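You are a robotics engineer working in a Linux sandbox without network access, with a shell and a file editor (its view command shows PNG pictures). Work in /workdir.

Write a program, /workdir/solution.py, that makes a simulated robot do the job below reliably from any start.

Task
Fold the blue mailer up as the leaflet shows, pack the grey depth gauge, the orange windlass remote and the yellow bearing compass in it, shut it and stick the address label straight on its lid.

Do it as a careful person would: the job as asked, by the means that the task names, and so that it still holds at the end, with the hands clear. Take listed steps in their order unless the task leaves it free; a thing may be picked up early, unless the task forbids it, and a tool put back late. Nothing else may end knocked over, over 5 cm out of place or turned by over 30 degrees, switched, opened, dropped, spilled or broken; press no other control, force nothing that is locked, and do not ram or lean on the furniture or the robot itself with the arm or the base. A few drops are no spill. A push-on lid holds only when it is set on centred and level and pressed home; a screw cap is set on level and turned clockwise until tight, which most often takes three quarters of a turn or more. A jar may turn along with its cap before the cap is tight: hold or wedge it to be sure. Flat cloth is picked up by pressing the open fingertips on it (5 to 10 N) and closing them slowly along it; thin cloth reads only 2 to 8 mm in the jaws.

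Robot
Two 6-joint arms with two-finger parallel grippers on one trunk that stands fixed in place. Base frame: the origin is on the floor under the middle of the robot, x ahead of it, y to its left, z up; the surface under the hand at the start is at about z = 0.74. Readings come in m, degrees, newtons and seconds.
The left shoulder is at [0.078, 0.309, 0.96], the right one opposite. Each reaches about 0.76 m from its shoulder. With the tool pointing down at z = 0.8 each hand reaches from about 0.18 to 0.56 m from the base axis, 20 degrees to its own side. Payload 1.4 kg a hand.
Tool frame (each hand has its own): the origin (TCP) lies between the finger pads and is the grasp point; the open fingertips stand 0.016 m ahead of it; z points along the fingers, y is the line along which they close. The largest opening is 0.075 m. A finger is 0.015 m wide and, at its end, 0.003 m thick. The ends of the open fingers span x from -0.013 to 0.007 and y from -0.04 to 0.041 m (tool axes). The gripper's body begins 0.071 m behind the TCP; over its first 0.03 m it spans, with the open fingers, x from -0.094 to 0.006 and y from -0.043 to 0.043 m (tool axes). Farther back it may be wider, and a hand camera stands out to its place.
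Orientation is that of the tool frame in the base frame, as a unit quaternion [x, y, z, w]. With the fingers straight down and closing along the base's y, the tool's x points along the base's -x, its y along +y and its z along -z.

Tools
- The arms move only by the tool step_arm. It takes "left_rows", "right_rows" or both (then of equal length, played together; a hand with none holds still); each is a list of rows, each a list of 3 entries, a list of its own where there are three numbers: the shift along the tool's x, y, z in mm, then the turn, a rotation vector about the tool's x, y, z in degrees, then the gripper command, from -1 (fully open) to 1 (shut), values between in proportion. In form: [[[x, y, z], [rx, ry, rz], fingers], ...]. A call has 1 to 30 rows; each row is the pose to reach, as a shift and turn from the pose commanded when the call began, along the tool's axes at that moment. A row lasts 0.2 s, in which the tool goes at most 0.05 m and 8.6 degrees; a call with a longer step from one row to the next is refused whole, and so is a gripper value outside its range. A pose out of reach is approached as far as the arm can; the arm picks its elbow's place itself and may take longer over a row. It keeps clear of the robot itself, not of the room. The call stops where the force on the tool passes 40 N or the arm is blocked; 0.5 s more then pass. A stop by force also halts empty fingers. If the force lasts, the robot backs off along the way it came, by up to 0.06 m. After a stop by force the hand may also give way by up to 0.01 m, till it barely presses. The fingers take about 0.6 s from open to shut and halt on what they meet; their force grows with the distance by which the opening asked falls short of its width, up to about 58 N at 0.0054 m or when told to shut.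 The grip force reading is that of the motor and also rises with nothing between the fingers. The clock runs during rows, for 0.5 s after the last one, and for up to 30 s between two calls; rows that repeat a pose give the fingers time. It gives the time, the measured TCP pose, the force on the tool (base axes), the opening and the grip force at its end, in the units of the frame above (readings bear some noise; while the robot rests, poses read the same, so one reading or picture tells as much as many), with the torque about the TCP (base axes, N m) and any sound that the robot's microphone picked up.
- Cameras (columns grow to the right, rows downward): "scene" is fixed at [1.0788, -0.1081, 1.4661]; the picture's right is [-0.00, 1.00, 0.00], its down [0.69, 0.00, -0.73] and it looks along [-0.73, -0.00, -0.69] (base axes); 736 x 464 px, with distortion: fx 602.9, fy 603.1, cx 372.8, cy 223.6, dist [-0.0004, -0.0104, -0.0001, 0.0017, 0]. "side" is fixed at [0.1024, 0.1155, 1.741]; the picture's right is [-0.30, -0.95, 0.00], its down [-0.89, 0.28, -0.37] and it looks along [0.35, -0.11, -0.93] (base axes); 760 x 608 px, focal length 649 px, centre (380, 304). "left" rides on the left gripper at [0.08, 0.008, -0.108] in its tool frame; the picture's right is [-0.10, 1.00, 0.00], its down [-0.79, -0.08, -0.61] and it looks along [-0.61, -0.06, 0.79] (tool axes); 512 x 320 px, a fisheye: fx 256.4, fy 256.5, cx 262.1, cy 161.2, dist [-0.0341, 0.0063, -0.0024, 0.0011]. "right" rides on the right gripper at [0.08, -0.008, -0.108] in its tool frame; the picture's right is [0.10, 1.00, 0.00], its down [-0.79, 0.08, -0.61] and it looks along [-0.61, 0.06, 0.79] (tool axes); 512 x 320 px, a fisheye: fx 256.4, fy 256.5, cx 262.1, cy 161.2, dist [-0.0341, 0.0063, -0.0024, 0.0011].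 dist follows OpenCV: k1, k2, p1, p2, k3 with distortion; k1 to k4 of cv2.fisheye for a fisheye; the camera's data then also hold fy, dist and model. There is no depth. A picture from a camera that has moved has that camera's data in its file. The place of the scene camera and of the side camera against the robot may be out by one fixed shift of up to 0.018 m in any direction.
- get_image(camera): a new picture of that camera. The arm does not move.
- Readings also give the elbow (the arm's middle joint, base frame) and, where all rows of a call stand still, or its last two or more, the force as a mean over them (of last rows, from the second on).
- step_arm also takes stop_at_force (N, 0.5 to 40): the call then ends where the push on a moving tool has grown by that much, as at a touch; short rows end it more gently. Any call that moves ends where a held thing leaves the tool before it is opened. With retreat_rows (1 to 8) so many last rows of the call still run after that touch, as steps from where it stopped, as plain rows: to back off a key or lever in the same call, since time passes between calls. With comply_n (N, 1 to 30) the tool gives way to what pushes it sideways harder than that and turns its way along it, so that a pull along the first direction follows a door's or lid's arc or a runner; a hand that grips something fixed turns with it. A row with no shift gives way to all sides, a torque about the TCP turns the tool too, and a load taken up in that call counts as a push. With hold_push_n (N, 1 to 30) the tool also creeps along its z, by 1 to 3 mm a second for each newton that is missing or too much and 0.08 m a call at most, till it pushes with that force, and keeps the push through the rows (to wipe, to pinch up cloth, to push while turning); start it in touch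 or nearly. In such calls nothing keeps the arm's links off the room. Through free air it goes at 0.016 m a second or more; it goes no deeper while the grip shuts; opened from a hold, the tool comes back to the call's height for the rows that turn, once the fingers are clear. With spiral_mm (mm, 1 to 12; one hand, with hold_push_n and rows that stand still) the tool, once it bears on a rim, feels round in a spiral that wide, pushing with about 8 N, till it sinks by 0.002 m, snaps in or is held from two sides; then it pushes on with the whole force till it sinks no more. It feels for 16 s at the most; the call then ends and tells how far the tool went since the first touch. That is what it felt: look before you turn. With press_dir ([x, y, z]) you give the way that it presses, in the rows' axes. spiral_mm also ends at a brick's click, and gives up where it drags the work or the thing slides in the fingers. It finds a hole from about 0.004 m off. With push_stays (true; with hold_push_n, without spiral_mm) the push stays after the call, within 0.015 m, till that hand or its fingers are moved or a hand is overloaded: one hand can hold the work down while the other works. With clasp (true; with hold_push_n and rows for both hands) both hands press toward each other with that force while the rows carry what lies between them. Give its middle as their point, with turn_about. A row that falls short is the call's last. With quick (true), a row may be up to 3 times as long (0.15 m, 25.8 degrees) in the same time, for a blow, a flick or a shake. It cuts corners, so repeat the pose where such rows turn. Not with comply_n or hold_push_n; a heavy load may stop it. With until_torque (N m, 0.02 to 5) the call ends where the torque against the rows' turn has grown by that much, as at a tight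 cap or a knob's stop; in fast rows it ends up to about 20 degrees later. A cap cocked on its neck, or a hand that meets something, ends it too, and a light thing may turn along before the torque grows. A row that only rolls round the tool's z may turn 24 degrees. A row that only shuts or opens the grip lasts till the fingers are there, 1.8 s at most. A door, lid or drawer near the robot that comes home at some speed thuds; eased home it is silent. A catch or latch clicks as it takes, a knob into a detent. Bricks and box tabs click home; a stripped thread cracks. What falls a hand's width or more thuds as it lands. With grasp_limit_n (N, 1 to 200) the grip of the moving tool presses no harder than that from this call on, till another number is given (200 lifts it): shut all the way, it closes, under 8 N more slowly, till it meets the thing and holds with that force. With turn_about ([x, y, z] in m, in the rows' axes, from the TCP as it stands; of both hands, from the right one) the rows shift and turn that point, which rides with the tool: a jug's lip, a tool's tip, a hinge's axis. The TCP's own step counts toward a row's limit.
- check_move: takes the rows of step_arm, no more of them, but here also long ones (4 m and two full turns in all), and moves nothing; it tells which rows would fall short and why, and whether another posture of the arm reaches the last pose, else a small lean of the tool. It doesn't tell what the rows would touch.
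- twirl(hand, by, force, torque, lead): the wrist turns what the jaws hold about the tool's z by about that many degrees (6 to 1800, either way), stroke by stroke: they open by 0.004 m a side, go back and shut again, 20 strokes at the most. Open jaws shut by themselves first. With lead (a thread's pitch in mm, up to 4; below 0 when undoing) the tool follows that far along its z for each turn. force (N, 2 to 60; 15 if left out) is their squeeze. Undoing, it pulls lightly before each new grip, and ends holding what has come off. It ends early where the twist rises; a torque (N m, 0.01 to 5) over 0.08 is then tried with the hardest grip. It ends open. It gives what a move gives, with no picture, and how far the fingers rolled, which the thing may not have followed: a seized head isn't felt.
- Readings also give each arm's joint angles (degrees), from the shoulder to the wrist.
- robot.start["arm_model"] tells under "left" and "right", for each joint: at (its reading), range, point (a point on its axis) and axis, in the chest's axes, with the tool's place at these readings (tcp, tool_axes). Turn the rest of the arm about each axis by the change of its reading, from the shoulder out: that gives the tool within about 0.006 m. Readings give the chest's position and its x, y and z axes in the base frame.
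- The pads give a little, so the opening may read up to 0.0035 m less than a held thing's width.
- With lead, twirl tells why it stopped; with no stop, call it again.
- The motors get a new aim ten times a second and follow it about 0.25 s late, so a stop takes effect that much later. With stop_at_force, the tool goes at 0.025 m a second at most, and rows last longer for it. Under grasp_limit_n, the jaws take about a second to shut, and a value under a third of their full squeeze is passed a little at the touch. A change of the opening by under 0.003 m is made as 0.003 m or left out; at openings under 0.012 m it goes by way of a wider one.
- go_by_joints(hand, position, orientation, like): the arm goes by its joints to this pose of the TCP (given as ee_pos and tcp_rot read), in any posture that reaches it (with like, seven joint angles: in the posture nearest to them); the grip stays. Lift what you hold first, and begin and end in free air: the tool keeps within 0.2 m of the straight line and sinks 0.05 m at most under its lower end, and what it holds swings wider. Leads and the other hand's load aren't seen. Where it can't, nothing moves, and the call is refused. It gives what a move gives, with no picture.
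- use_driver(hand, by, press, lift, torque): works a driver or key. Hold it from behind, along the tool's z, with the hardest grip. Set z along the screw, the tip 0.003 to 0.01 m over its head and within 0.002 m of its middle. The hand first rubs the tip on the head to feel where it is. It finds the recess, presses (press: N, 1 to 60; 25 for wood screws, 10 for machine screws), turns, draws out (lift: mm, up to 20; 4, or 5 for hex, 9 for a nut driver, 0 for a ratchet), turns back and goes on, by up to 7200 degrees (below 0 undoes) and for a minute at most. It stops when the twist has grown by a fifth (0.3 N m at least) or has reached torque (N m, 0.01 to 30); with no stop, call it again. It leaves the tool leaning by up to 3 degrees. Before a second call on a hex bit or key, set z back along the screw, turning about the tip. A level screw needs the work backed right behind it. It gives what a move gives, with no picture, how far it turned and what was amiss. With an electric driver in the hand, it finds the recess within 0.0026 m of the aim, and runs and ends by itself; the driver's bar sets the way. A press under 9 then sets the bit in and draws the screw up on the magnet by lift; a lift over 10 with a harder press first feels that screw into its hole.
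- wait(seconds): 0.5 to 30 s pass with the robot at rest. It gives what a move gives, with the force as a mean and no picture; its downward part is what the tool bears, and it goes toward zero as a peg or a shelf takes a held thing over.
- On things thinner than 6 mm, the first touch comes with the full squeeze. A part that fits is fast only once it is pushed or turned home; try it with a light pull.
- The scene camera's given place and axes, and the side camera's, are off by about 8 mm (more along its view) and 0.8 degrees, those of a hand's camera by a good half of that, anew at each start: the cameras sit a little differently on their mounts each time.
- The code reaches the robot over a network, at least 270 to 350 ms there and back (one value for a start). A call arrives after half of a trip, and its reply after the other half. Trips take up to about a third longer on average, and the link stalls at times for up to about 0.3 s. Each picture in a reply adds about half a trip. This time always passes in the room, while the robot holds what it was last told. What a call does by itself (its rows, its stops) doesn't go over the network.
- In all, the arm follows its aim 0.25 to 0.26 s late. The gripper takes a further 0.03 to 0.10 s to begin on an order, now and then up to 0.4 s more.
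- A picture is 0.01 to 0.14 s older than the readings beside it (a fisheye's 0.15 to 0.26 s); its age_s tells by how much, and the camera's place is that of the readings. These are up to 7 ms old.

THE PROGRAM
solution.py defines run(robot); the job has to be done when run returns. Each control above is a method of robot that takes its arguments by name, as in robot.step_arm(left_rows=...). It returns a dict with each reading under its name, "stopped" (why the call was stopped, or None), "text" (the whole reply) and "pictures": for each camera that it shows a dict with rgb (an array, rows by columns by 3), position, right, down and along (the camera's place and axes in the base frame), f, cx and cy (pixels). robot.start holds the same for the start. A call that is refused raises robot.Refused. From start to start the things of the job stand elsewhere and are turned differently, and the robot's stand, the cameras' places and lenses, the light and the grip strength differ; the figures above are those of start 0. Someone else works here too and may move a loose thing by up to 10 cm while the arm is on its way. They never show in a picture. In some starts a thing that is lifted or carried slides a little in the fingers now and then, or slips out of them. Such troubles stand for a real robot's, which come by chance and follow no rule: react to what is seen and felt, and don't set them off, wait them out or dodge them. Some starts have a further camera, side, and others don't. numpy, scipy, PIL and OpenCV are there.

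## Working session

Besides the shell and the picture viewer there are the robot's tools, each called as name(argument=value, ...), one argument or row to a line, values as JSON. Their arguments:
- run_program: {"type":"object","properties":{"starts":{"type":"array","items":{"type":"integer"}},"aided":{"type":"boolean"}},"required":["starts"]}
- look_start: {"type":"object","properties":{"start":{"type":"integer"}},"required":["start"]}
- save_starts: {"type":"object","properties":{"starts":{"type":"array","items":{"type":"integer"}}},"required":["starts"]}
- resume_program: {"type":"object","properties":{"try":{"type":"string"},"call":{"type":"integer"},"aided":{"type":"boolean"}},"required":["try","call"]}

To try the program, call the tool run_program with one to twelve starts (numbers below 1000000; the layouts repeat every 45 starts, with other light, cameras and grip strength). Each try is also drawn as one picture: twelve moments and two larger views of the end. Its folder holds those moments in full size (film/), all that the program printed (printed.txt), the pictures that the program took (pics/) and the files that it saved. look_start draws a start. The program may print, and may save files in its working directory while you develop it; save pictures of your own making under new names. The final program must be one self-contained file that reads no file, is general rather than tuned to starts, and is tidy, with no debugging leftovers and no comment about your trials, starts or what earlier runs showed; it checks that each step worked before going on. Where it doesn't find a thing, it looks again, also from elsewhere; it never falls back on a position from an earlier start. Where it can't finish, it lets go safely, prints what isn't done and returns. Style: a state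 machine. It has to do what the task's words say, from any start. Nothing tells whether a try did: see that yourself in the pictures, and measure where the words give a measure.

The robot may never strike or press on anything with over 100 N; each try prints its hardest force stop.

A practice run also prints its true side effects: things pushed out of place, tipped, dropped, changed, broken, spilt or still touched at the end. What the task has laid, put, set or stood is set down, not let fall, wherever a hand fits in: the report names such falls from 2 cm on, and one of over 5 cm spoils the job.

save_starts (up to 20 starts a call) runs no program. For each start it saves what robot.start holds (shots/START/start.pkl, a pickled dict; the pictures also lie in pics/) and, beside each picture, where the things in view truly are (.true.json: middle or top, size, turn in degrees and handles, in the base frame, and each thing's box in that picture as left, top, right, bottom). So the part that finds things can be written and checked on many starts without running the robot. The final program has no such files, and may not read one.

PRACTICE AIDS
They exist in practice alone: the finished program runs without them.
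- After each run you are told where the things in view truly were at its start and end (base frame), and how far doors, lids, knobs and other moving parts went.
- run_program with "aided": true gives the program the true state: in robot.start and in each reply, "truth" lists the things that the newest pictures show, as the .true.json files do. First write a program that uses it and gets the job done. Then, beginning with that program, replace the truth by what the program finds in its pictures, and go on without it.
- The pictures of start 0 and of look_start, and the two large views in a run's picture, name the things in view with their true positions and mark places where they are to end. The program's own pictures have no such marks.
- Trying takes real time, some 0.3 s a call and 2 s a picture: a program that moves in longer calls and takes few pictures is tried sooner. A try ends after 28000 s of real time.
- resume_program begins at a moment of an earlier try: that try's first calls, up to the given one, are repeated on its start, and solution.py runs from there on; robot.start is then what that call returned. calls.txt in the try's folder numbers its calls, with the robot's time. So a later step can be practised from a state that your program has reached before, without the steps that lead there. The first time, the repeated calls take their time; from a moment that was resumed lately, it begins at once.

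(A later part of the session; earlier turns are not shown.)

```bash
cd /workdir/dev; cat p10_base.py p15_body.py p20_model.py
```

```text
import math
import re

import cv2
import numpy as np
from scipy.optimize import least_squares
from scipy.spatial.transform import Rotation


# ---------------------------------------------------------------- rigid motions
# Most of these also take stacks of vectors, angles or frames.

X, Y, Z = np.eye(3)


def vector(*parts):
    return np.stack(np.broadcast_arrays(*parts), -1).astype(float)


def scaled(v, factor):
    return v * np.asarray(factor, float)[..., None]


def size(v):
    return np.sqrt((np.asarray(v, float) ** 2).sum(-1))


def unit(v):
    return scaled(v, 1 / np.maximum(size(v), 1e-12))


def cross(a, b):
    a, b = np.asarray(a, float), np.asarray(b, float)
    return a[..., [1, 2, 0]] * b[..., [2, 0, 1]] - a[..., [2, 0, 1]] * b[..., [1, 2, 0]]


def turn(axis, degrees):
    """Rotation matrix about an axis."""
    skew = cross(np.eye(3), unit(axis)[..., None, :])
    angle = np.radians(degrees)[..., None, None]
    return np.eye(3) + np.sin(angle) * skew + (1 - np.cos(angle)) * (skew @ skew)


def frame(rotation=np.eye(3), position=(0, 0, 0)):
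    m = np.zeros(np.broadcast_shapes(np.shape(rotation)[:-2], np.shape(position)[:-1]) + (4, 4))
    m[..., :3, :3], m[..., :3, 3], m[..., 3, 3] = rotation, position, 1
    return m


def shift(x, y, z):
    return frame(position=vector(x, y, z))


def turned(m, v):
    """The vector v, turned as the frame or rotation m is."""
    return (m[..., :3, :3] @ np.asarray(v, float)[..., None])[..., 0]


def carry(m, points):
    """The points, moved by the frame m."""
    return turned(m, points) + m[..., :3, 3]


def inverse(m):
    back = np.swapaxes(m[..., :3, :3], -1, -2)
    return frame(back, -turned(back, m[..., :3, 3]))


def hinge(point, axis, degrees):
    """A turn about the line through a point."""
    r = turn(axis, degrees)
    return frame(r, point - turned(r, point))


def rotvec(rotation):
    return Rotation.from_matrix(rotation).as_rotvec()


def small_motion(six):
    """Frame from a shift and a rotation vector."""
    return frame(turn(six[3:6], np.degrees(size(six[3:6]))), six[:3])


def apart(a, b):
    """Distance (m) and angle (degrees) between two frames."""
    cosine = ((a[..., :3, :3] * b[..., :3, :3]).sum((-1, -2)) - 1) / 2
    return size(a[..., :3, 3] - b[..., :3, 3]), np.degrees(np.arccos(np.clip(cosine, -1, 1)))


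def twist(point, axis):
    """Unit turn about a line as (shift of the origin, rotation vector)."""
    return np.concatenate(np.broadcast_arrays(cross(point, axis), axis), -1)


def free_twists(point, metres, degrees):
    """Six twists, one a column: shifts along and turns about the base's axes."""
    shifts = np.eye(3, 6) * np.broadcast_to(metres, 3)[:, None]
    return np.vstack([shifts, scaled(twist(point, np.eye(3)), np.radians(degrees))]).T


def twisted(m, six):
    """The frame m after a small twist."""
    return frame(small_motion(six)[:3, :3] @ m[:3, :3], m[:3, 3] + six[:3] + cross(six[3:], m[:3, 3]))


# ---------------------------------------------------------------- the arms

SIDE = {'left': 1, 'right': -1}
OTHER = {'left': 'right', 'right': 'left'}
UPPER_ARM, FOREARM, WRIST = 0.264, (0.245, 0.06), 0.074
TOOL = frame([[0, 0, 1], [0, 1, 0], [-1, 0, 0]], (0.1663, 0, -0.044))
LINKS = np.array([(0, 0, 0), (0.02, 0, 0), (0, 0, UPPER_ARM), (FOREARM[0], 0, FOREARM[1]), (WRIST, 0, 0), (0, 0, 0)])
JOINT_AXES = np.array([Z, Y, Y, Y, Z, X])
JOINT_LOW = np.array([-148, -88, -88, -88, -88, -118.0])
JOINT_HIGH = np.array([148, 118, 85, 88, 88, 118.0])
OPEN, TIP, CAMERA = 0.075, 0.0158, (0.08, 0, -0.108)


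class Linkage:
    """The joints and links of one arm; stand is how far its shoulder is off its nominal place."""

    def __init__(self, hand, stand=np.eye(4)):
        self.shoulder = shift(0.06, 0.3 * SIDE[hand], 0.96) @ stand

    def frames(self, q):
        """Frames after each joint, and last that of the tool."""
        joints, frames = frame(turn(JOINT_AXES, q), LINKS), [self.shoulder]
        for k in range(6):
            frames.append(frames[-1] @ joints[..., k, :, :])
        return np.stack(frames[1:] + [frames[-1] @ TOOL], -3)

    def tool(self, q):
        return self.frames(q)[..., 6, :, :]

    def solve(self, tool):
        """Joint angles for a tool pose, and how many degrees the arm keeps from being stretched out."""
        wrist = inverse(self.shoulder) @ tool @ inverse(TOOL)
        dx, dy, dz = np.moveaxis(wrist[..., :3, 3], -1, 0)
        yaw = np.arctan2(dy, dx)
        r = turn(Z, -np.degrees(yaw)) @ wrist[..., :3, :3]
        sway = np.arcsin(np.clip(r[..., 1, 0], -1, 1))
        pitch = (np.arctan2(-r[..., 2, 0], r[..., 0, 0]) + math.pi / 2) % (2 * math.pi) - math.pi / 2
        roll = np.arctan2(-r[..., 1, 2], r[..., 1, 1])
        out, up = np.hypot(dx, dy) - 0.02 - WRIST * np.cos(pitch), dz + WRIST * np.sin(pitch)
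        forearm, span = math.hypot(*FOREARM), np.hypot(out, up)
        reach = UPPER_ARM + forearm
        d = np.clip(span, 0.05, reach - 1e-6)
        lift = np.arccos((UPPER_ARM ** 2 + d * d - forearm ** 2) / (2 * UPPER_ARM * d))
        bend = np.arccos((UPPER_ARM ** 2 + forearm ** 2 - d * d) / (2 * UPPER_ARM * forearm))
        shoulder = np.arctan2(out, up) - lift
        elbow = math.pi / 2 - bend + math.atan2(FOREARM[1], FOREARM[0])
        return np.degrees(vector(yaw, shoulder, elbow, pitch - shoulder - elbow, sway, roll)), (reach - span) * 600


def joint_twists(frames):
    """[joint, twist] for the frames of a linkage."""
    return twist(frames[..., :6, :3, 3], turned(frames[..., :6, :, :], JOINT_AXES))


def joint_torques(frames, point, force):
    twists = joint_twists(frames)
    return (twists[..., :3] * force[..., None, :] + twists[..., 3:] * cross(point, force)[..., None, :]).sum(-1)


def joint_margin(q):
    return np.minimum(q - JOINT_LOW, JOINT_HIGH - q).min(-1)


def pose_of(hand, reading):
    return frame(Rotation.from_quat(reading[hand + '_tcp_rot']).as_matrix(), reading[hand + '_ee_pos'])


def leaning(yaw, about_x=0, about_y=0):
    """The tool's orientation: fingers down, turned about the vertical, then leant about its own x and y."""
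    return turn(Z, yaw) @ np.diag([-1.0, 1, -1]) @ turn(X, about_x) @ turn(Y, about_y)


def tool_at(rotation, point, tool_point=(0, 0, TIP)):
    """The tool pose that puts a point of the tool at a place."""
    return frame(rotation, point - turned(rotation, tool_point))


# ---------------------------------------------------------------- the robot's shape, as balls (x, y, z, radius)

def row_of_balls(a, b, radius, count):
    return [(*p, radius) for p in np.linspace(a, b, count)]


def finger_balls():
    """One finger in the tool frame, its inner face at y = 0."""
    balls = []
    for z, half in ((0.014, 0.002), (0.009, 0.0022), (0.002, 0.0026), (-0.007, 0.0032), (-0.018, 0.0045),
                    (-0.03, 0.007), (-0.044, 0.01), (-0.058, 0.012)):
        heel = -0.006 - (0.016 - z) if z > -0.04 else -0.075 if z > -0.05 else -0.094
        balls += row_of_balls((0.007 - half, half, z), (heel + 1.4 * half, half, z), half,
                              2 + int((0.007 - heel) / 0.022))
    return np.array(balls)


FINGER = finger_balls()
PALM = np.array(
    [(x, y, -0.083, 0.014) for x in (-0.082, -0.056, -0.032, -0.006) for y in (-0.031, 0, 0.031)]
    + row_of_balls((-0.044, 0, -0.105), (-0.044, 0, -0.175), 0.032, 4)
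    + [(-0.083, 0, -0.102, 0.018), (0.088, 0, -0.117, 0.022)]
    + row_of_balls((0, 0, -0.125), (0.06, 0, -0.118), 0.01, 4))
SHUT_HAND = np.vstack([FINGER, FINGER * (1, -1, 1, 1), PALM])
JAW = np.r_[np.ones(len(FINGER)), -np.ones(len(FINGER)), np.zeros(len(PALM))]
ARM = ((1, np.array(row_of_balls((0, 0, 0), (0, 0, UPPER_ARM), 0.045, 6))),
       (2, np.array(row_of_balls((0.04, 0, 0.055), (0.21, 0, 0.06), 0.042, 5) + [(0.245, 0, 0.06, 0.048)])),
       (3, np.array([(0.074, 0, 0.06, 0.04), (0.035, 0, 0.05, 0.036)])))
HAND = len(SHUT_HAND)
BASE = np.array([(0.0325, 0, 0.84), (0.1325, 0.43, 0.025)])


def moved_balls(m, balls):
    centres = balls[..., :3] @ np.swapaxes(m[..., :3, :3], -1, -2) + m[..., None, :3, 3]
    return np.concatenate([centres, np.broadcast_to(balls[..., 3:], centres.shape[:-1] + (1,))], -1)


def arm_balls(frames, opening):
    """The hand and the arm in the base frame; the fingers come first."""
    hand = SHUT_HAND + scaled(JAW, opening)[..., None] * (0, 0.5, 0, 0)
    return np.concatenate([moved_balls(frames[..., 6, :, :], hand)]
                          + [moved_balls(frames[..., k, :, :], balls) for k, balls in ARM], -2)


def ball_gap(a, b):
    """The least gap between two sets of balls."""
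    a, b = a.astype(np.float32), np.swapaxes(b, -1, -2).astype(np.float32)
    squares = (a[..., :3] ** 2).sum(-1, keepdims=True) - 2 * a[..., :3] @ b[..., :3, :]
    squares += (b[..., :3, :] ** 2).sum(-2, keepdims=True)
    return ((np.sqrt(abs(squares)) - b[..., 3:, :]).min(-1) - a[..., 3]).min(-1)


def box_gaps(balls, middle, half):
    outside = abs(balls[..., :3] - middle) - half
    return size(np.maximum(outside, 0)) + np.minimum(outside.max(-1), 0) - balls[..., 3]


# ---------------------------------------------------------------- the mailer
# Its own frame lies on the table under the middle of the floor panel: u (x) points to the
# back wall, v (y) to the left. Outlines are in mm, for the flat blank.

TABLE = 0.74
CARD = 0.003


def mirrored(half):
    return list(half) + [(u, -v) for u, v in reversed(half)]


def mailer_panels():
    """name: (parent, point on the crease, crease axis, outline)"""
    tuck = [(248.4, 87.5), (286, 87.5), (294.4, 85.8), (301.6, 81), (306.3, 74), (308, 65.5)]
    panels = {
        'floor': (None, (0, 0), Z, mirrored([(-61.5, 103.3), (61.5, 103.3)])),
        'front': ('floor', (-61.5, 0), Y, mirrored([(-128.3, 100), (-61.5, 100)])),
        'back': ('floor', (61.5, 0), -Y, mirrored([(61.5, 100), (128.5, 100)])),
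        'lid': ('back', (128.5, 0), -Y, mirrored([(128.5, 92), (248.4, 92)])),
        'tuck': ('lid', (248.4, 0), -Y, mirrored(tuck)),
    }
    ear = [(65, 100), (65, 155), (67.5, 157.5), (111, 157.5), (124, 133), (126.3, 100)]
    wing = [(130, 92), (133.5, 105), (144, 121), (161, 136.5), (182, 150.5), (221, 150.5), (241, 92)]
    for name, s in SIDE.items():
        for part, parent, crease, outline in (
                ('front ear', 'front', 100, [(-u, v) for u, v in ear]),
                ('back ear', 'back', 100, ear),
                ('outer', 'floor', 103.3, [(-63, 103.3), (-63, 170.3), (63, 170.3), (63, 103.3)]),
                ('top', name + ' outer', 170.3, [(-59, 170.3), (-59, 177.1), (59, 177.1), (59, 170.3)]),
                ('inner', name + ' top', 177.1, [(-58.5, 177.1), (-56.5, 242.5), (56.5, 242.5), (58.5, 177.1)]),
                ('wing', 'lid', 92, wing)):
            panels[name + ' ' + part] = (parent, (0, s * crease), s * X, [(u, s * v) for u, v in outline])
    result = {}
    for name, (parent, point, axis, outline) in panels.items():
        outline = np.array(outline, float) / 1000
        if cv2.contourArea(outline.astype(np.float32), oriented=True) < 0:
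            outline = outline[::-1]
        result[name] = (parent, np.array([point[0] / 1000, point[1] / 1000, CARD / 2]), axis, outline)
    return result


PANELS = mailer_panels()
NAMES = list(PANELS)
CREASE_POINTS, CREASE_AXES = (np.array([panel[k] for panel in PANELS.values()]) for k in (1, 2))


class Mailer:
    """Where the mailer lies and how far each crease is folded, in degrees."""

    def __init__(self, place, folds=()):
        self.place = place
        self.folds = {name: 0.0 for name in NAMES[1:]} | dict(folds)

    def folded(self, folds):
        return Mailer(self.place, self.folds | folds)

    def frames(self):
        """For each panel the frame that takes it from the flat blank to where it is."""
        frames = [self.place]
        for name, own in zip(NAMES[1:], hinge(CREASE_POINTS[1:], CREASE_AXES[1:], list(self.folds.values()))):
            frames.append(frames[NAMES.index(PANELS[name][0])] @ own)
        return np.array(frames)

    def panel(self, name):
        return self.frames()[NAMES.index(name)]
```

```bash
cd /workdir/dev; cat p25_view.py p30_fit.py
```

```text
# ---------------------------------------------------------------- pictures

COLOURS = {'wood': (0.27, -0.3), 'green': (-0.31, -0.13), 'blue': (-0.4, 0.35), 'teal': (-0.7, 0.12),
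           'orange': (0.66, -0.76), 'yellow': (0.17, -1.1), 'grey': (-0.03, -0.02)}
SHADES = list(COLOURS) + ['dark', 'white', 'unseen']


class View:
    """A picture, its lens and the place of its camera."""

    def __init__(self, picture):
        self.rgb = np.asarray(picture['rgb'])
        self.size = np.array(self.rgb.shape[1::-1])
        self.focal = np.array([picture['f'], picture.get('fy') or picture['f']], float)
        self.centre = np.array([picture['cx'], picture['cy']], float)
        self.fisheye = picture.get('model') == 'fisheye'
        self.dist = np.zeros(5) if picture.get('dist') is None else np.array(picture['dist'], float)
        u, _, vt = np.linalg.svd(np.array([picture['right'], picture['down'], picture['along']], float).T)
        self.pose = frame(u @ vt, picture['position'])
        self.slack = np.zeros((6, 0))
        self.robot = np.zeros((0, 4))
        self.mask = np.zeros(self.rgb.shape[:2], np.uint8)
        self.smooth = cv2.GaussianBlur(self.rgb.astype(np.float32), (0, 0), 0.7)
        red, green, blue = np.moveaxis(self.smooth, 2, 0)
        self.blueness = (blue - red) / (blue + red + 20)
        self.light = np.log(red + green + blue + 30)
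        self.shades = None

    @property
    def eye(self):
        return self.pose[:3, 3]

    def lens(self, local):
        """Pixels of points that are given in the camera's own frame."""
        x, y, z = np.moveaxis(local, -1, 0)
        k = self.dist
        if self.fisheye:
            r = np.hypot(x, y) + 1e-12
            t = np.minimum(np.arctan2(r, z), 1.6)
            s = t * (1 + t ** 2 * (k[0] + t ** 2 * (k[1] + t ** 2 * (k[2] + t ** 2 * k[3])))) / r
            x, y = x * s, y * s
        else:
            x, y = x / np.maximum(z, 0.01), y / np.maximum(z, 0.01)
            r2 = np.minimum(x * x + y * y, 1.0)
            s = 1 + r2 * (k[0] + r2 * (k[1] + r2 * k[4]))
            x, y = (x * s + 2 * k[2] * x * y + k[3] * (r2 + 2 * x * x),
                    y * s + 2 * k[3] * x * y + k[2] * (r2 + 2 * y * y))
        return np.stack([x, y], -1) * self.focal + self.centre

    def project(self, points):
        return self.lens((np.asarray(points, float) - self.eye) @ self.pose[:3, :3])

    def shows(self, pixels, margin=3):
        inside = ((pixels > margin) & (pixels < self.size - 1 - margin)).all(-1)
        x, y = np.moveaxis(np.clip(pixels, 0, self.size - 1).round().astype(int), -1, 0)
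        return inside & (self.mask[y, x] == 0)

    def sample(self, image, pixels):
        pixels = pixels.astype(np.float32)
        return cv2.remap(image, pixels[..., 0], pixels[..., 1], cv2.INTER_LINEAR, borderMode=cv2.BORDER_REPLICATE)

    def hidden(self, points):
        """Whether the robot's arms or base stand between the camera and these points."""
        rays = points - self.eye
        length = np.linalg.norm(rays, axis=1)
        rays = rays / length[:, None]
        balls = self.robot[:, :3] - self.eye
        along = rays @ balls.T
        miss = (balls ** 2).sum(1) - along ** 2
        blocked = ((miss < self.robot[:, 3] ** 2) & (along > 0) & (along < length[:, None])).any(1)
        ends = (np.array([BASE[0] - BASE[1], BASE[0] + BASE[1]]) - self.eye)[:, None] / (rays + 1e-12)
        enter, leave = ends.min(0).max(1), ends.max(0).min(1)
        return blocked | ((enter < leave) & (enter > 0) & (enter < length))

    def classify(self):
        """For each pixel the index of its shade; COLOURS holds the logarithms of red and of blue over green."""
        tint = np.log((self.smooth[..., ::2] + 8) / (self.smooth[..., 1:2] + 8))
        shades = np.argmin([size(tint - colour) for colour in COLOURS.values()], 0)
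        grey, level = shades == SHADES.index('grey'), self.smooth.mean(2)
        shades[grey & (level < 125)], shades[grey & (level > 180)] = SHADES.index('dark'), SHADES.index('white')
        unseen, local = self.mask.copy(), (self.robot[:, :3] - self.eye) @ self.pose[:3, :3]
        for centre, radius in zip(local, self.robot[:, 3]):
            if centre[2] > radius:
                cv2.circle(unseen, self.lens(centre).round().astype(int), int(self.focal[0] * radius / size(centre)), 1, -1)
        return np.where(unseen, SHADES.index('unseen'), shades)

    def evidence(self, own, other):
        """For each pixel: 1 where it has one of the own shades, -1 where it has one of the other ones, else 0."""
        if self.shades is None:
            self.shades = self.classify()
        return np.array([(shade in own) - (shade in other) for shade in SHADES], np.float32)[self.shades]

    def from_above(self, image, height, xs, ys):
        """The image as it lies on a level plane; 0 where the view does not show the plane."""
        grid = vector(xs[:, None], ys, height)
        pixels = self.project(grid)
        return self.sample(image, pixels) * (self.shows(pixels) & ((grid - self.eye) @ self.pose[:3, 2] > 0.02))


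# ---------------------------------------------------------------- the mailer in pictures

def outline_samples(step=0.004):
    """Points on the panels' outlines: panel, place, outward normal, and whether the edge is a cut one."""
    polygons = [p[3].astype(np.float32) for p in PANELS.values()]
    rows = []
    for index, polygon in enumerate(polygons):
        for a, b in zip(polygon, np.roll(polygon, -1, 0)):
            length = float(np.linalg.norm(b - a))
            normal = np.array([b[1] - a[1], a[0] - b[0]]) / length
            count = max(1, int(length / step))
            for t in (np.arange(count) + 0.5) / count:
                u, v = a + t * (b - a)
                notch, tab = abs(v) < 0.012 and u < -0.12, abs(v) > 0.24 and 0.02 < abs(u) < 0.045
                beside = tuple(float(c) for c in (u, v) + normal * 0.0005)
                cut = all(cv2.pointPolygonTest(p, beside, False) < 0 for p in polygons)
                far = tuple(float(c) for c in (u, v) + normal * 0.005)
                slit = cut and any(cv2.pointPolygonTest(p, far, False) >= 0 for p in polygons)
                if not notch and not tab:
                    rows.append((index, u, v, *normal, cut, slit))
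    rows = np.array(rows)
    return rows[:, 0].astype(int), rows[:, 1:3], rows[:, 3:5], rows[:, 5] > 0, rows[:, 6] > 0


def carried_by():
    """[i, j]: whether panel i moves when the crease of panel j is folded."""
    table = np.zeros((len(NAMES), len(NAMES)), bool)
    for i, name in enumerate(NAMES):
        while name is not None:
            table[i, NAMES.index(name)] = True
            name = PANELS[name][0]
    return table


def outline_bounds():
    """For each panel the half planes (nx, ny, offset) that bound it."""
    bounds = np.zeros((len(NAMES), max(len(p[3]) for p in PANELS.values()), 3))
    for index, (_, _, _, outline) in enumerate(PANELS.values()):
        hull = cv2.convexHull(outline.astype(np.float32))[:, 0].astype(float)
        for k, (a, b) in enumerate(zip(hull, np.roll(hull, -1, 0))):
            normal = unit((b[1] - a[1], a[0] - b[0]))
            bounds[index, k] = *normal, normal @ a
    return bounds


SAMPLE_PANEL, SAMPLE_PLACE, SAMPLE_NORMAL, SAMPLE_CUT, SAMPLE_SLIT = outline_samples()
CARRIED, BOUNDS = carried_by(), outline_bounds()


def first_hits(frames, eye, points):
    """Where the rays through these points first meet a panel: the share of the way (inf for none), the panel."""
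    rotation, origin = frames[:, :3, :3], frames[:, :3, 3]
    start = np.einsum('pi,pij->pj', eye - origin, rotation)
    rays = (points - eye) @ rotation
    with np.errstate(divide='ignore', invalid='ignore'):
        share = (CARD / 2 - start[:, None, 2]) / rays[..., 2]
        place = start[:, None, :2] + share[..., None] * rays[..., :2]
        inside = (place @ BOUNDS[..., :2].transpose(0, 2, 1) <= BOUNDS[:, None, :, 2] + 1e-9).all(2)
    share = np.where(inside & (share > 0), share, np.inf)
    return share.min(0), share.argmin(0)


def visible_edges(view, frames):
    """Edge samples that the view should show: index, place, outward direction, and whether card lies behind."""
    m = frames[SAMPLE_PANEL]
    middle = np.einsum('nij,nj->ni', m[:, :3, :2], SAMPLE_PLACE) + m[:, :3, 2] * CARD / 2 + m[:, :3, 3]
    normal = np.einsum('nij,nj->ni', m[:, :3, :2], SAMPLE_NORMAL)
    face = m[:, :3, 2]
    distance = np.linalg.norm(middle - view.eye, axis=1)
    out = np.cross(np.cross(face, normal), middle - view.eye)
    out *= (np.sign((out * normal).sum(1) + 1e-12) / np.linalg.norm(out, axis=1))[:, None]
    facing = (face * (view.eye - middle)).sum(1) / distance
    corner = middle + scaled(face, np.sign(np.where(SAMPLE_CUT, facing, (face * out).sum(1))) * CARD / 2)
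    pixel = (distance / view.focal[0])[:, None]
    beyond, other = first_hits(frames, view.eye, corner + out * 3.5 * pixel)
    before = first_hits(frames, view.eye, middle - normal * 0.001)[0]
    clear = 1 - 0.004 / distance
    backed = np.isfinite(beyond)
    beside = np.where(SAMPLE_SLIT[:, None], normal * 0.005, out * 0.0007)
    slit = ~backed & np.isfinite(first_hits(frames, view.eye, middle + beside)[0])
    askew = abs((frames[other, :3, 2] * face).sum(1)) < 0.85
    keep = (~slit & (distance > 0.06) & (abs(facing) * 0.05 > 7 * pixel[:, 0]) & (before > clear) & (beyond > clear) & view.shows(view.project(corner), 5)
            & (~backed | (SAMPLE_CUT & askew & (beyond > 1 + 0.006 / distance))))
    index = np.flatnonzero(keep)
    index = index[~view.hidden(corner[index])]
    return index, corner[index], out[index], backed[index]


def find_edges(view, pixels, normals, reach, backed):
    """For each line across an edge: how far out the picture shows the edge (nan where it does not)."""
    spacing = np.maximum(reach / 16, 0.4)[:, None]
    steps = np.arange(-24, 25) * spacing
    lines = pixels[:, None] + steps[..., None] * normals[:, None]
    blue, light = view.sample(view.blueness, lines), view.sample(view.light, lines)
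    steps, inner, outer = steps[:, 7:-7], blue[:, :-14], blue[:, 14:]
    fall = (blue[:, 5:-9] - blue[:, 9:-5]) * ((inner > 0.12) & (outer < 0.6 * inner - 0.08))
    shade = abs(light[:, 5:-9] - light[:, 9:-5]) * ((inner > 0.12) & (outer > 0.12))
    strength = np.where(backed[:, None], shade, fall) * (abs(steps) <= reach[:, None] + spacing)
    strength *= view.shows(lines[:, 7:-7])
    best = np.clip((strength * (1 - 0.4 * (steps / reach[:, None]) ** 2)).argmax(1), 1, steps.shape[1] - 2)
    rows = np.arange(len(best))
    a, b, c = strength[rows, best - 1], strength[rows, best], strength[rows, best + 1]
    offset = steps[rows, best] + spacing[:, 0] * np.clip(0.5 * (a - c) / (a - 2 * b + c - 1e-9), -1, 1)
    return np.where((b > 0.06) & (b >= a) & (b >= c), offset, np.nan)


class Fit:
    """Moves the mailer, its folds and the cameras, each within its doubt, till the edges match the pictures."""

    def __init__(self, mailer, views, place_doubt, fold_doubt, rounds=9):
        self.start, self.views, self.place_doubt = mailer, views, place_doubt
        self.fold_doubt = np.array([fold_doubt.get(name, 0.0) for name in NAMES[1:]])
        self.start_poses = [view.pose for view in views]
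        self.bounds = np.cumsum([0, place_doubt.shape[1], len(self.fold_doubt)] + [v.slack.shape[1] for v in views])
        self.x = np.zeros(self.bounds[-1])
        self.mailer = mailer
        for k in range(rounds):
            self.improve(3 * 0.6 ** k if k < rounds - 2 else 0)

    def part(self, k):
        return slice(self.bounds[k], self.bounds[k + 1])

    def measure(self, k, frames, width):
        """Rows of the linear problem for one view."""
        view = self.views[k]
        index, points, out, backed = visible_edges(view, frames)
        if not len(index):
            return np.zeros((0, len(self.x))), *np.zeros((4, 0))
        pixels = view.project(points)
        slope = np.stack([view.project(points + a * 1e-5) - pixels for a in (X, Y, Z)], 2) * 1e5
        along = np.einsum('nij,nj->ni', slope, np.cross(out, points - view.eye))
        normals = along[:, ::-1] * (1, -1) / np.linalg.norm(along, axis=1)[:, None]
        normals *= np.sign(np.einsum('ni,nij,nj->n', normals, slope, out))[:, None]
        pull = np.einsum('ni,nij->nj', normals, slope)
        lever = np.c_[pull, np.cross(points, pull)]
        creases = twist(carry(frames, CREASE_POINTS), turned(frames, CREASE_AXES))
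        rows = np.zeros((len(index), len(self.x)))
        rows[:, self.part(0)] = lever @ self.place_doubt
        rows[:, self.part(1)] = (lever @ creases.T * CARRIED[SAMPLE_PANEL[index]])[:, 1:] * np.radians(self.fold_doubt)
        rows[:, self.part(2 + k)] = -lever @ view.slack
        reach = np.clip(width * np.linalg.norm(rows, axis=1), 2.5, 45)
        noise = np.hypot(0.4, 0.0005 * np.linalg.norm(pull, axis=1)) * np.where(backed, 1.7, 1)
        return rows, find_edges(view, pixels, normals, reach, backed), np.maximum(noise, reach / 5), index, backed

    def improve(self, width):
        frames = self.mailer.frames()
        parts = [self.measure(k, frames, width) for k in range(len(self.views))]
        rows, offsets, noise, index, backed = (np.concatenate(column) for column in zip(*parts))
        found = np.isfinite(offsets)
        rows, offsets, noise = rows[found], offsets[found], noise[found]
        step = np.zeros(len(self.x))
        for scale in (3, 2, 1.5, 1.2, 1):
            weight = 0.25 / noise ** 2 / (1 + ((offsets - rows @ step) / (scale * noise)) ** 2)
            self.information = (rows.T * weight) @ rows
            step = np.linalg.solve(self.information + np.eye(len(step)), (rows.T * weight) @ offsets - self.x)
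        self.x += step
        self.spread = np.sqrt(np.diag(np.linalg.inv(self.information + np.eye(len(step)))))
        matched = np.zeros(len(found), bool)
        matched[found] = abs(offsets - rows @ step) < 2 * noise
        self.panel, self.matched, self.backed = SAMPLE_PANEL[index.astype(int)], matched, backed > 0
        folds = np.array(list(self.start.folds.values())) + self.x[self.part(1)] * self.fold_doubt
        self.mailer = Mailer(twisted(self.start.place, self.place_doubt @ self.x[self.part(0)]), zip(NAMES[1:], folds))
        for k, view in enumerate(self.views):
            view.pose = twisted(self.start_poses[k], view.slack @ self.x[self.part(2 + k)])

    @property
    def quality(self):
        """The share of the expected outline that the pictures show where it should be."""
        return self.matched[~self.backed].sum() / max(30, (~self.backed).sum())


def panel_loops():
    """The panels' outlines with their long sides cut up, for lenses that bend them: panel and place of each point."""
    rows = [(index, *(a + t * (b - a)), CARD / 2) for index, (_, _, _, outline) in enumerate(PANELS.values())
            for a, b in zip(outline, np.roll(outline, -1, 0)) for t in np.arange(0, 1, 1 / math.ceil(size(b - a) / 0.05))]
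    rows = np.array(rows)
    return rows[:, 0].astype(int), rows[:, 1:]


LOOP_PANEL, LOOP_PLACE = panel_loops()


def coverage(views, mailers):
    """For each of the mailers: by how much its silhouettes in the views cover more blue than other colours."""
    points = np.array([carry(mailer.frames()[LOOP_PANEL], LOOP_PLACE) for mailer in mailers])
    scores, cuts = np.zeros(len(mailers)), np.flatnonzero(np.diff(LOOP_PANEL)) + 1
    for view in views:
        evidence = cv2.resize(view.evidence(['blue'], ['wood', 'green', 'grey', 'dark', 'white']), None, fx=1 / 3, fy=1 / 3,
                              interpolation=cv2.INTER_AREA)
        area = (3 * max(size(points.mean((0, 1)) - view.eye), 0.2) / view.focal[0]) ** 2
        for k, pixels in enumerate(np.clip((view.project(points) - 1) / 3, -3000, 3000)):
            mask = np.zeros(evidence.shape, np.uint8)
            for loop in np.split((8 * pixels).astype(np.int32), cuts):
                cv2.fillPoly(mask, [loop], 1, shift=3)
            scores[k] += area * evidence[mask > 0].sum()
    return scores


def seek(views, mailer, metres, degrees, ranges, random):
    """The mailer, moved so far at the most and with folds within their ranges, that best covers the blue."""
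    def guess(x, y, yaw, *folds):
        return Mailer(mailer.place @ frame(turn(Z, yaw), (x, y, 0)), mailer.folds | dict(zip(ranges, folds)))

    bounds = [(-metres, metres)] * 2 + [(-degrees, degrees)] + list(ranges.values())
    best = optimise(lambda tries: coverage(views, [guess(*row) for row in tries]), *zip(*bounds), random, 90, 9)[0]
    return guess(*best)
```

```bash
cd /workdir/dev; cat p40_arm.py p42_room.py
```

```text
# ---------------------------------------------------------------- moving the arms

STIFFNESS = np.radians([80, 80, 80, 10, 10, 10.0])
FRICTION = np.array([0.16, 0.38, 0.25, 0.24, 0.26, 0.22])
SLACK = np.array([0.15, 0.15, 0.2, 0.25, 0.2, 0.25])
SAG = np.array([0, 0.05, 0.08, 0.45, 0.28, 0])
LINK_MASSES = np.array([0, 1.2, 0.98, 0.47, 0.36, 0.6])
LINK_CENTRES = np.array([(0, 0, 0), (0, 0, 0.13), (0.12, 0, 0.05), (0.06, 0, 0.05), (0.03, 0, 0), (0.08, 0, 0)])


class Setback(Exception):
    """A step did not go as it should."""


def gravity_torque(frames):
    borne = np.triu(np.ones((6, 6))) * LINK_MASSES
    centres = borne @ carry(frames[..., :6, :, :], LINK_CENTRES)
    twists = joint_twists(frames)
    return -9.81 * (twists[..., 2] * borne.sum(1) + (twists[..., 3:] * cross(centres, Z)).sum(-1))


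class Step:
    """A true pose of the tool with its opening, and the force that the point `at` is to exert there.

    `card` is the mailer as it will then be, `touch` names the panels that the fingers may touch, and `told` is the
    opening asked for where it differs from the one expected.
    """

    def __init__(self, pose, opening, force=(0, 0, 0), at=None, card=None, touch=(), told=None, moment=(0, 0, 0)):
        self.pose, self.opening, self.force, self.moment = pose, opening, np.asarray(force, float), np.asarray(moment, float)
        self.at = carry(pose, (0, 0, TIP)) if at is None else at
        self.card, self.touch, self.told = card, touch, opening if told is None else told

    def boosted(self, factor):
        return Step(self.pose, self.opening, self.force * factor, self.at, self.card, self.touch, self.told, self.moment)

    def yielding(self, frames):
        """How far each joint's aim has to lie beyond its place for the force."""
        return (joint_torques(frames, self.at, self.force) + (joint_twists(frames)[..., 3:] * self.moment[..., None, :]).sum(-1)) / STIFFNESS


class Arm:
    """One arm: what it was last told, and how its readings relate to where it truly is."""

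    def __init__(self, hand, reading):
        self.hand = hand
        self.nominal, self.true = Linkage(hand), Linkage(hand)
        self.read(reading)
        self.aim, self.grip = self.reading.copy(), self.opening
        self.errors = np.array([np.zeros(6), SAG])
        self.mount = np.eye(4)
        self.seen, self.trim, self.heading, self.load, self.bias = np.zeros((5, 6))
        self.goal, self.step, self.adrift = self.reading.copy(), None, False

    def read(self, reading):
        self.reading = self.nominal.solve(pose_of(self.hand, reading))[0]
        self.opening = reading[self.hand + '_opening']
        self.squeeze = reading[self.hand + '_grasp_force']
        self.force = np.array(reading[self.hand + '_ft_force'])

    def error(self, q):
        """How far the joints truly are from these readings: by a fixed amount, and by the weight on each."""
        return self.errors[0] + self.errors[1] * gravity_torque(self.nominal.frames(q)) + self.seen

    def joints_at(self, q):
        return q + self.error(q)

    def reading_at(self, joints):
        return joints - self.error(joints - self.errors[0])

    @property
    def joints(self):
        return self.joints_at(self.reading)

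    @property
    def pose(self):
        return self.true.tool(self.joints)

    @property
    def meant(self):
        """The true pose that the arm was last sent to."""
        return self.true.tool(self.joints_at(self.goal))

    def row(self, goal, load, opening):
        """The aim that brings the joints to goal against their friction and a load."""
        self.heading = np.where(abs(goal - self.goal) > 0.02, np.sign(goal - self.goal), self.heading)
        self.goal, self.load = goal, load
        return np.clip(goal + load + self.trim + FRICTION * self.heading, JOINT_LOW + 0.3, JOINT_HIGH - 0.3), opening

    def resync(self):
        self.aim, self.goal = self.reading.copy(), self.reading.copy()
        self.heading, self.load = np.zeros((2, 6))
        self.adrift = True


class Motion:
    """Plays steps on the robot and keeps both arms' state."""

    def __init__(self, robot):
        self.robot, self.reply, self.clicks = robot, robot.start, 0
        self.arms = {hand: Arm(hand, robot.start) for hand in SIDE}

    def take(self, reply):
        self.reply = reply
        self.clicks += sum(line.count('click') for line in reply['text'].splitlines() if line.startswith('heard'))
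        for arm in self.arms.values():
            arm.read(reply)

    def wait(self, seconds):
        self.take(self.robot.wait(seconds=seconds))

    def anchor(self, hand):
        """In free air: tells the robot outright where the arm is to be, so that both count their moves from there."""
        arm = self.arms[hand]
        arm.resync()
        pose = arm.nominal.tool(arm.aim)
        self.take(self.robot.go_by_joints(hand=hand, position=pose[:3, 3].tolist(), like=self.reply[hand + '_joint angles'],
                                          orientation=Rotation.from_matrix(pose[:3, :3]).as_quat().tolist()))
        arm.trim, arm.adrift = np.zeros(6), False

    def rows_for(self, paths, speed, rate):
        """The rows for each hand, and for each row the number of the step that it leads to."""
        rows, numbers, shares = {hand: [] for hand in paths}, [], np.linspace(0, 1, 5)[:, None]
        for k in range(max(len(path) for path in paths.values())):
            legs, count = {}, 1
            for hand, path in paths.items():
                arm, step = self.arms[hand], path[min(k, len(path) - 1)]
                joints = arm.true.solve(step.pose)[0]
                goal, load = arm.reading_at(joints), step.yielding(arm.true.frames(joints))
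                arm.bias = arm.bias * load.any()
                load = load + arm.bias
                legs[hand] = (arm.goal, goal, arm.load, load, step.told)
                for extra, most, most_turn in ((0, speed, rate), (1, 0.035, 6.5)):
                    poses = arm.nominal.tool((arm.goal + extra * arm.load) * (1 - shares) + (goal + extra * load) * shares)
                    way, angle = 4 * np.max(apart(poses[:-1], poses[1:]), axis=1)
                    count = max(count, math.ceil(max(way / most, angle / most_turn) - 0.01))
            for hand, (a, b, load_a, load_b, opening) in legs.items():
                for t in np.arange(1, count + 1) / count:
                    rows[hand].append(self.arms[hand].row(a + t * (b - a), load_a + t * (load_b - load_a), opening))
            numbers += [k] * count
        return rows, numbers

    def play(self, paths, speed=0.03, rate=6.5, slips=0, **options):
        """Goes through the steps of one or both hands.

        speed (m) and rate (degrees) are the most for one row; slips is how often a hold may be lost on the way.
        """
        rows, numbers = self.rows_for(paths, speed, rate)
        for k in range(0, len(numbers), 30):
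            call = {}
            for hand, aims in rows.items():
                arm = self.arms[hand]
                back = inverse(arm.nominal.tool(arm.aim))
                moves = [(back @ arm.nominal.tool(q), opening) for q, opening in aims[k:k + 30]]
                call[hand + '_rows'] = [[(m[:3, 3] * 1000).tolist(), np.degrees(rotvec(m[:3, :3])).tolist(),
                                         float(np.clip(1 - 2 * opening / OPEN, -1, 1))] for m, opening in moves]
                arm.aim, arm.grip = aims[k:k + 30][-1]
            self.take(self.robot.step_arm(**call, **options))
            if self.reply['stopped'] or 'out of reach' in self.reply['text']:
                holds = {hand: [arm.step] for hand, arm in self.arms.items() if hand not in paths and arm.load.any()}
                for hand in SIDE if self.reply['stopped'] else paths:
                    self.arms[hand].resync()
                slip = re.search(r'row (\d+).*left the tool', self.reply['stopped'] or '')
                if slip and slips:
                    rest = {hand: path[min(numbers[k + int(slip[1]) - 1], len(path) - 1):] for hand, path in paths.items()}
                    return self.play(rest | holds, speed, rate, slips - 1, **options)
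                raise Setback(self.reply['stopped'] or 'the arm fell short of a pose')
        for hand, path in paths.items():
            self.arms[hand].step = path[-1]

    def move(self, hand, steps, **options):
        self.play({hand: steps if isinstance(steps, list) else [steps]}, **options)

    def bear(self, hand, steps, boost=1.0, **options):
        """Goes through steps that push on something, with as much more or less force as it takes to keep up."""
        arm = self.arms[hand]
        for step in steps:
            self.move(hand, step.boosted(boost), **options)
            if size(step.force) > 0.5:
                torques = joint_torques(arm.true.frames(arm.joints), step.at, step.force)
                lack = torques @ (arm.goal - arm.reading) / (torques @ (torques / STIFFNESS))
                boost = float(np.clip(boost + 0.5 * lack, 0.3, 2.2))
        return boost

    def follow(self, paths, within=0.0015, **options):
        """Goes through the steps one by one, and makes up for what the hands lag behind them."""
        for steps in zip(*paths.values()):
            for attempt in range(3):
                self.play({name: [step] for name, step in zip(paths, steps)}, **options)
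                late = [arm for arm in map(self.arms.get, paths) if size(carry(arm.pose, (0, 0, TIP)) - carry(arm.meant, (0, 0, TIP))) > within]
                if not late:
                    break
                for arm in late:
                    arm.bias = np.clip(arm.bias + 0.7 * (arm.goal - arm.reading), -3, 3)

    def settle(self, hands, within=0.0012):
        """In free air: takes up what the joints still lack of their goal."""
        for attempt in range(3):
            paths = {}
            for hand in hands:
                arm = self.arms[hand]
                pose, (way, angle) = arm.meant, apart(arm.pose, arm.meant)
                lack = arm.goal - arm.reading
                if abs(lack).max() > 4:
                    arm.resync()
                    paths[hand] = [Step(pose, arm.grip)]
                elif way > within or angle > 0.6:
                    arm.trim = np.clip(arm.trim + 0.8 * lack, -2, 2)
                    arm.goal = np.where(abs(lack) > 0.08, arm.reading, arm.goal)
                    paths[hand] = [Step(pose, arm.grip)]
            if not paths:
                return
            self.play(paths)


# ---------------------------------------------------------------- keeping clear
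# Margins are scaled so that 0 is a touch or a limit and 1 is comfortable.

BERTH = np.r_[np.clip(0.25 * (TIP - SHUT_HAND[:, 2]), 0.004, 0.012), np.full(sum(len(b) for _, b in ARM), 0.015)]
FINGERS, FINGERTIPS = np.flatnonzero(JAW), np.flatnonzero(SHUT_HAND[:, 2] > 0.005)


def panel_gaps(balls, frames, far=0.03):
    """[..., ball, panel]: the gap between the two, up to far."""
    flat = balls.reshape(-1, 4)
    normals = frames[:, :3, 2]
    heights = abs(flat[:, :3] @ normals.T - (normals * frames[:, :3, 3]).sum(1) - CARD / 2) - CARD / 2
    gaps = np.full(heights.shape, far)
    for k, (m, bounds) in enumerate(zip(frames, BOUNDS)):
        near = np.flatnonzero(heights[:, k] - flat[:, 3] < far)
        beside = ((flat[near, :3] - m[:3, 3]) @ (m[:3, :2] @ bounds[:, :2].T) - bounds[:, 2]).max(1)
        gaps[near, k] = np.minimum(np.hypot(np.maximum(beside, 0), np.maximum(heights[near, k], 0)) - flat[near, 3], far)
    return gaps.reshape(balls.shape[:-1] + (len(frames),))


class Posture:
    """An arm at some true joint angles: where it is, and where the robot's own guard takes it to be."""

    def __init__(self, arm, joints, opening, load=0, held=None):
        aim = arm.reading_at(joints) + load
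        frames = arm.true.frames(joints)
        self.margin = (joint_margin(aim) - 1.5) / 10
        self.balls, self.told = arm_balls(frames, opening), arm_balls(arm.nominal.frames(aim), opening)
        self.held = None if held is None else moved_balls(frames[..., 6, :, :], held)

    def margin_to(self, other):
        gap = np.minimum(ball_gap(self.balls, other.balls) - 0.002, ball_gap(self.told, other.told) - 0.007)
        if self.held is not None:
            gap = np.minimum(gap, ball_gap(self.held, other.balls))
        return gap / 0.015


class Room:
    """What the arms must keep clear of: the table, the robot itself, and boxes around the things on the table."""

    def __init__(self):
        self.boxes = {}

    def add(self, name, place, half):
        self.boxes[name] = (inverse(place), np.array(half))

    def gaps(self, balls):
        gaps = box_gaps(balls, *BASE)
        for back, half in self.boxes.values():
            gaps = np.minimum(gaps, box_gaps(moved_balls(back, balls), 0, half))
        return gaps

    def margins(self, posture, card, other, touch=()):
        """[..., 6]: margins to the joints' ends, the robot, the other arm, the things, the table and the card."""
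        balls, told = posture.balls, posture.told[..., :HAND, :]
        own = np.minimum(box_gaps(told, *BASE).min(-1), ball_gap(told, posture.told[..., HAND:HAND + 6, :])) - 0.007
        things = ((self.gaps(balls) - 0.002) / BERTH).min(-1)
        table, panels = balls[..., 2] - balls[..., 3] - TABLE, panel_gaps(balls, card)
        if touch:
            table[..., FINGERTIPS] = panels[..., FINGERTIPS, :] = 1
            for name in touch:
                panels[..., FINGERS, NAMES.index(name)] = 1
        table, panels = (table / BERTH).min(-1), (panels.min(-1) / BERTH).min(-1)
        if posture.held is not None:
            held = posture.held
            things = np.minimum(things, self.gaps(held).min(-1) / 0.012)
            table = np.minimum(table, (held[..., 2] - held[..., 3] - TABLE).min(-1) / 0.012)
            panels = np.minimum(panels, panel_gaps(held, card).min((-1, -2)) / 0.012)
        return vector(posture.margin, own / 0.012, 2 if other is None else posture.margin_to(other), things, table, panels)

    def route(self, arm, end, opening, card, other, held=None):
        """True joint angles to go through from where the arm is to end, or None."""
        def margin(joints):
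            return self.margins(Posture(arm, joints, opening, held=held), card, other)[..., 1:].min(-1)

        ends = np.array([arm.joints_at(arm.goal), end])
        end_poses, end_margins = arm.true.tool(ends), margin(ends) - 0.15

        def clear(a, b):
            joints = np.linspace(a, b, int(abs(b - a).sum() / 2.5) + 3)
            way, angle = apart(arm.true.tool(joints)[:, None], end_poses)
            return (margin(joints) > np.minimum((end_margins + 12 * way + 0.01 * angle).min(1), 1.3)).all()

        if clear(*ends):
            return [end]
        random = np.random.default_rng(0)
        trees = [[[ends[0]]], [[end]]]
        for attempt in range(400):
            own, facing = trees[attempt % 2], trees[1 - attempt % 2]
            branch = own[int(random.random() ** 2 * len(own))]
            pose = arm.true.tool(branch[-1])
            way = unit(random.normal(size=3) * min(1.0, attempt / 20) + Z - pose[:3, 2]) * random.uniform(0.03, 0.2)
            joints, stretch = arm.true.solve(shift(*way) @ pose)
            if len(branch) > 1:
                joints[3:] += random.random() ** 2 * (facing[0][0] - joints)[3:]
            joints = np.clip(joints, JOINT_LOW + 10, JOINT_HIGH - 10)
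            if stretch < 3 or not clear(branch[-1], joints):
                continue
            own.append(branch + [joints])
            for far in sorted(facing, key=lambda b: abs(b[-1] - joints).sum())[:3]:
                if clear(joints, far[-1]):
                    path = own[-1] + far[::-1]
                    return (path[::-1] if attempt % 2 else path)[1:]
        return None


def optimise(rate, low, high, random, count=240, rounds=5):
    """The best of many tries within the bounds; rate gives the score of each row of a stack of them."""
    low, high = np.array(low, float), np.array(high, float)
    tries = random.uniform(low, high, (2 * count, len(low)))
    scores = rate(tries)
    for k in range(rounds):
        best = np.argsort(-scores)[:max(4, 30 >> k)]
        noise = random.normal(size=(count, len(low))) * (high - low) * 0.16 * 0.65 ** k
        new = np.clip(tries[random.choice(best, count)] + noise * (random.random(noise.shape) < 0.7), low, high)
        tries, scores = np.vstack([tries[best], new]), np.r_[scores[best], rate(new)]
    return tries[scores.argmax()], scores.max()
```

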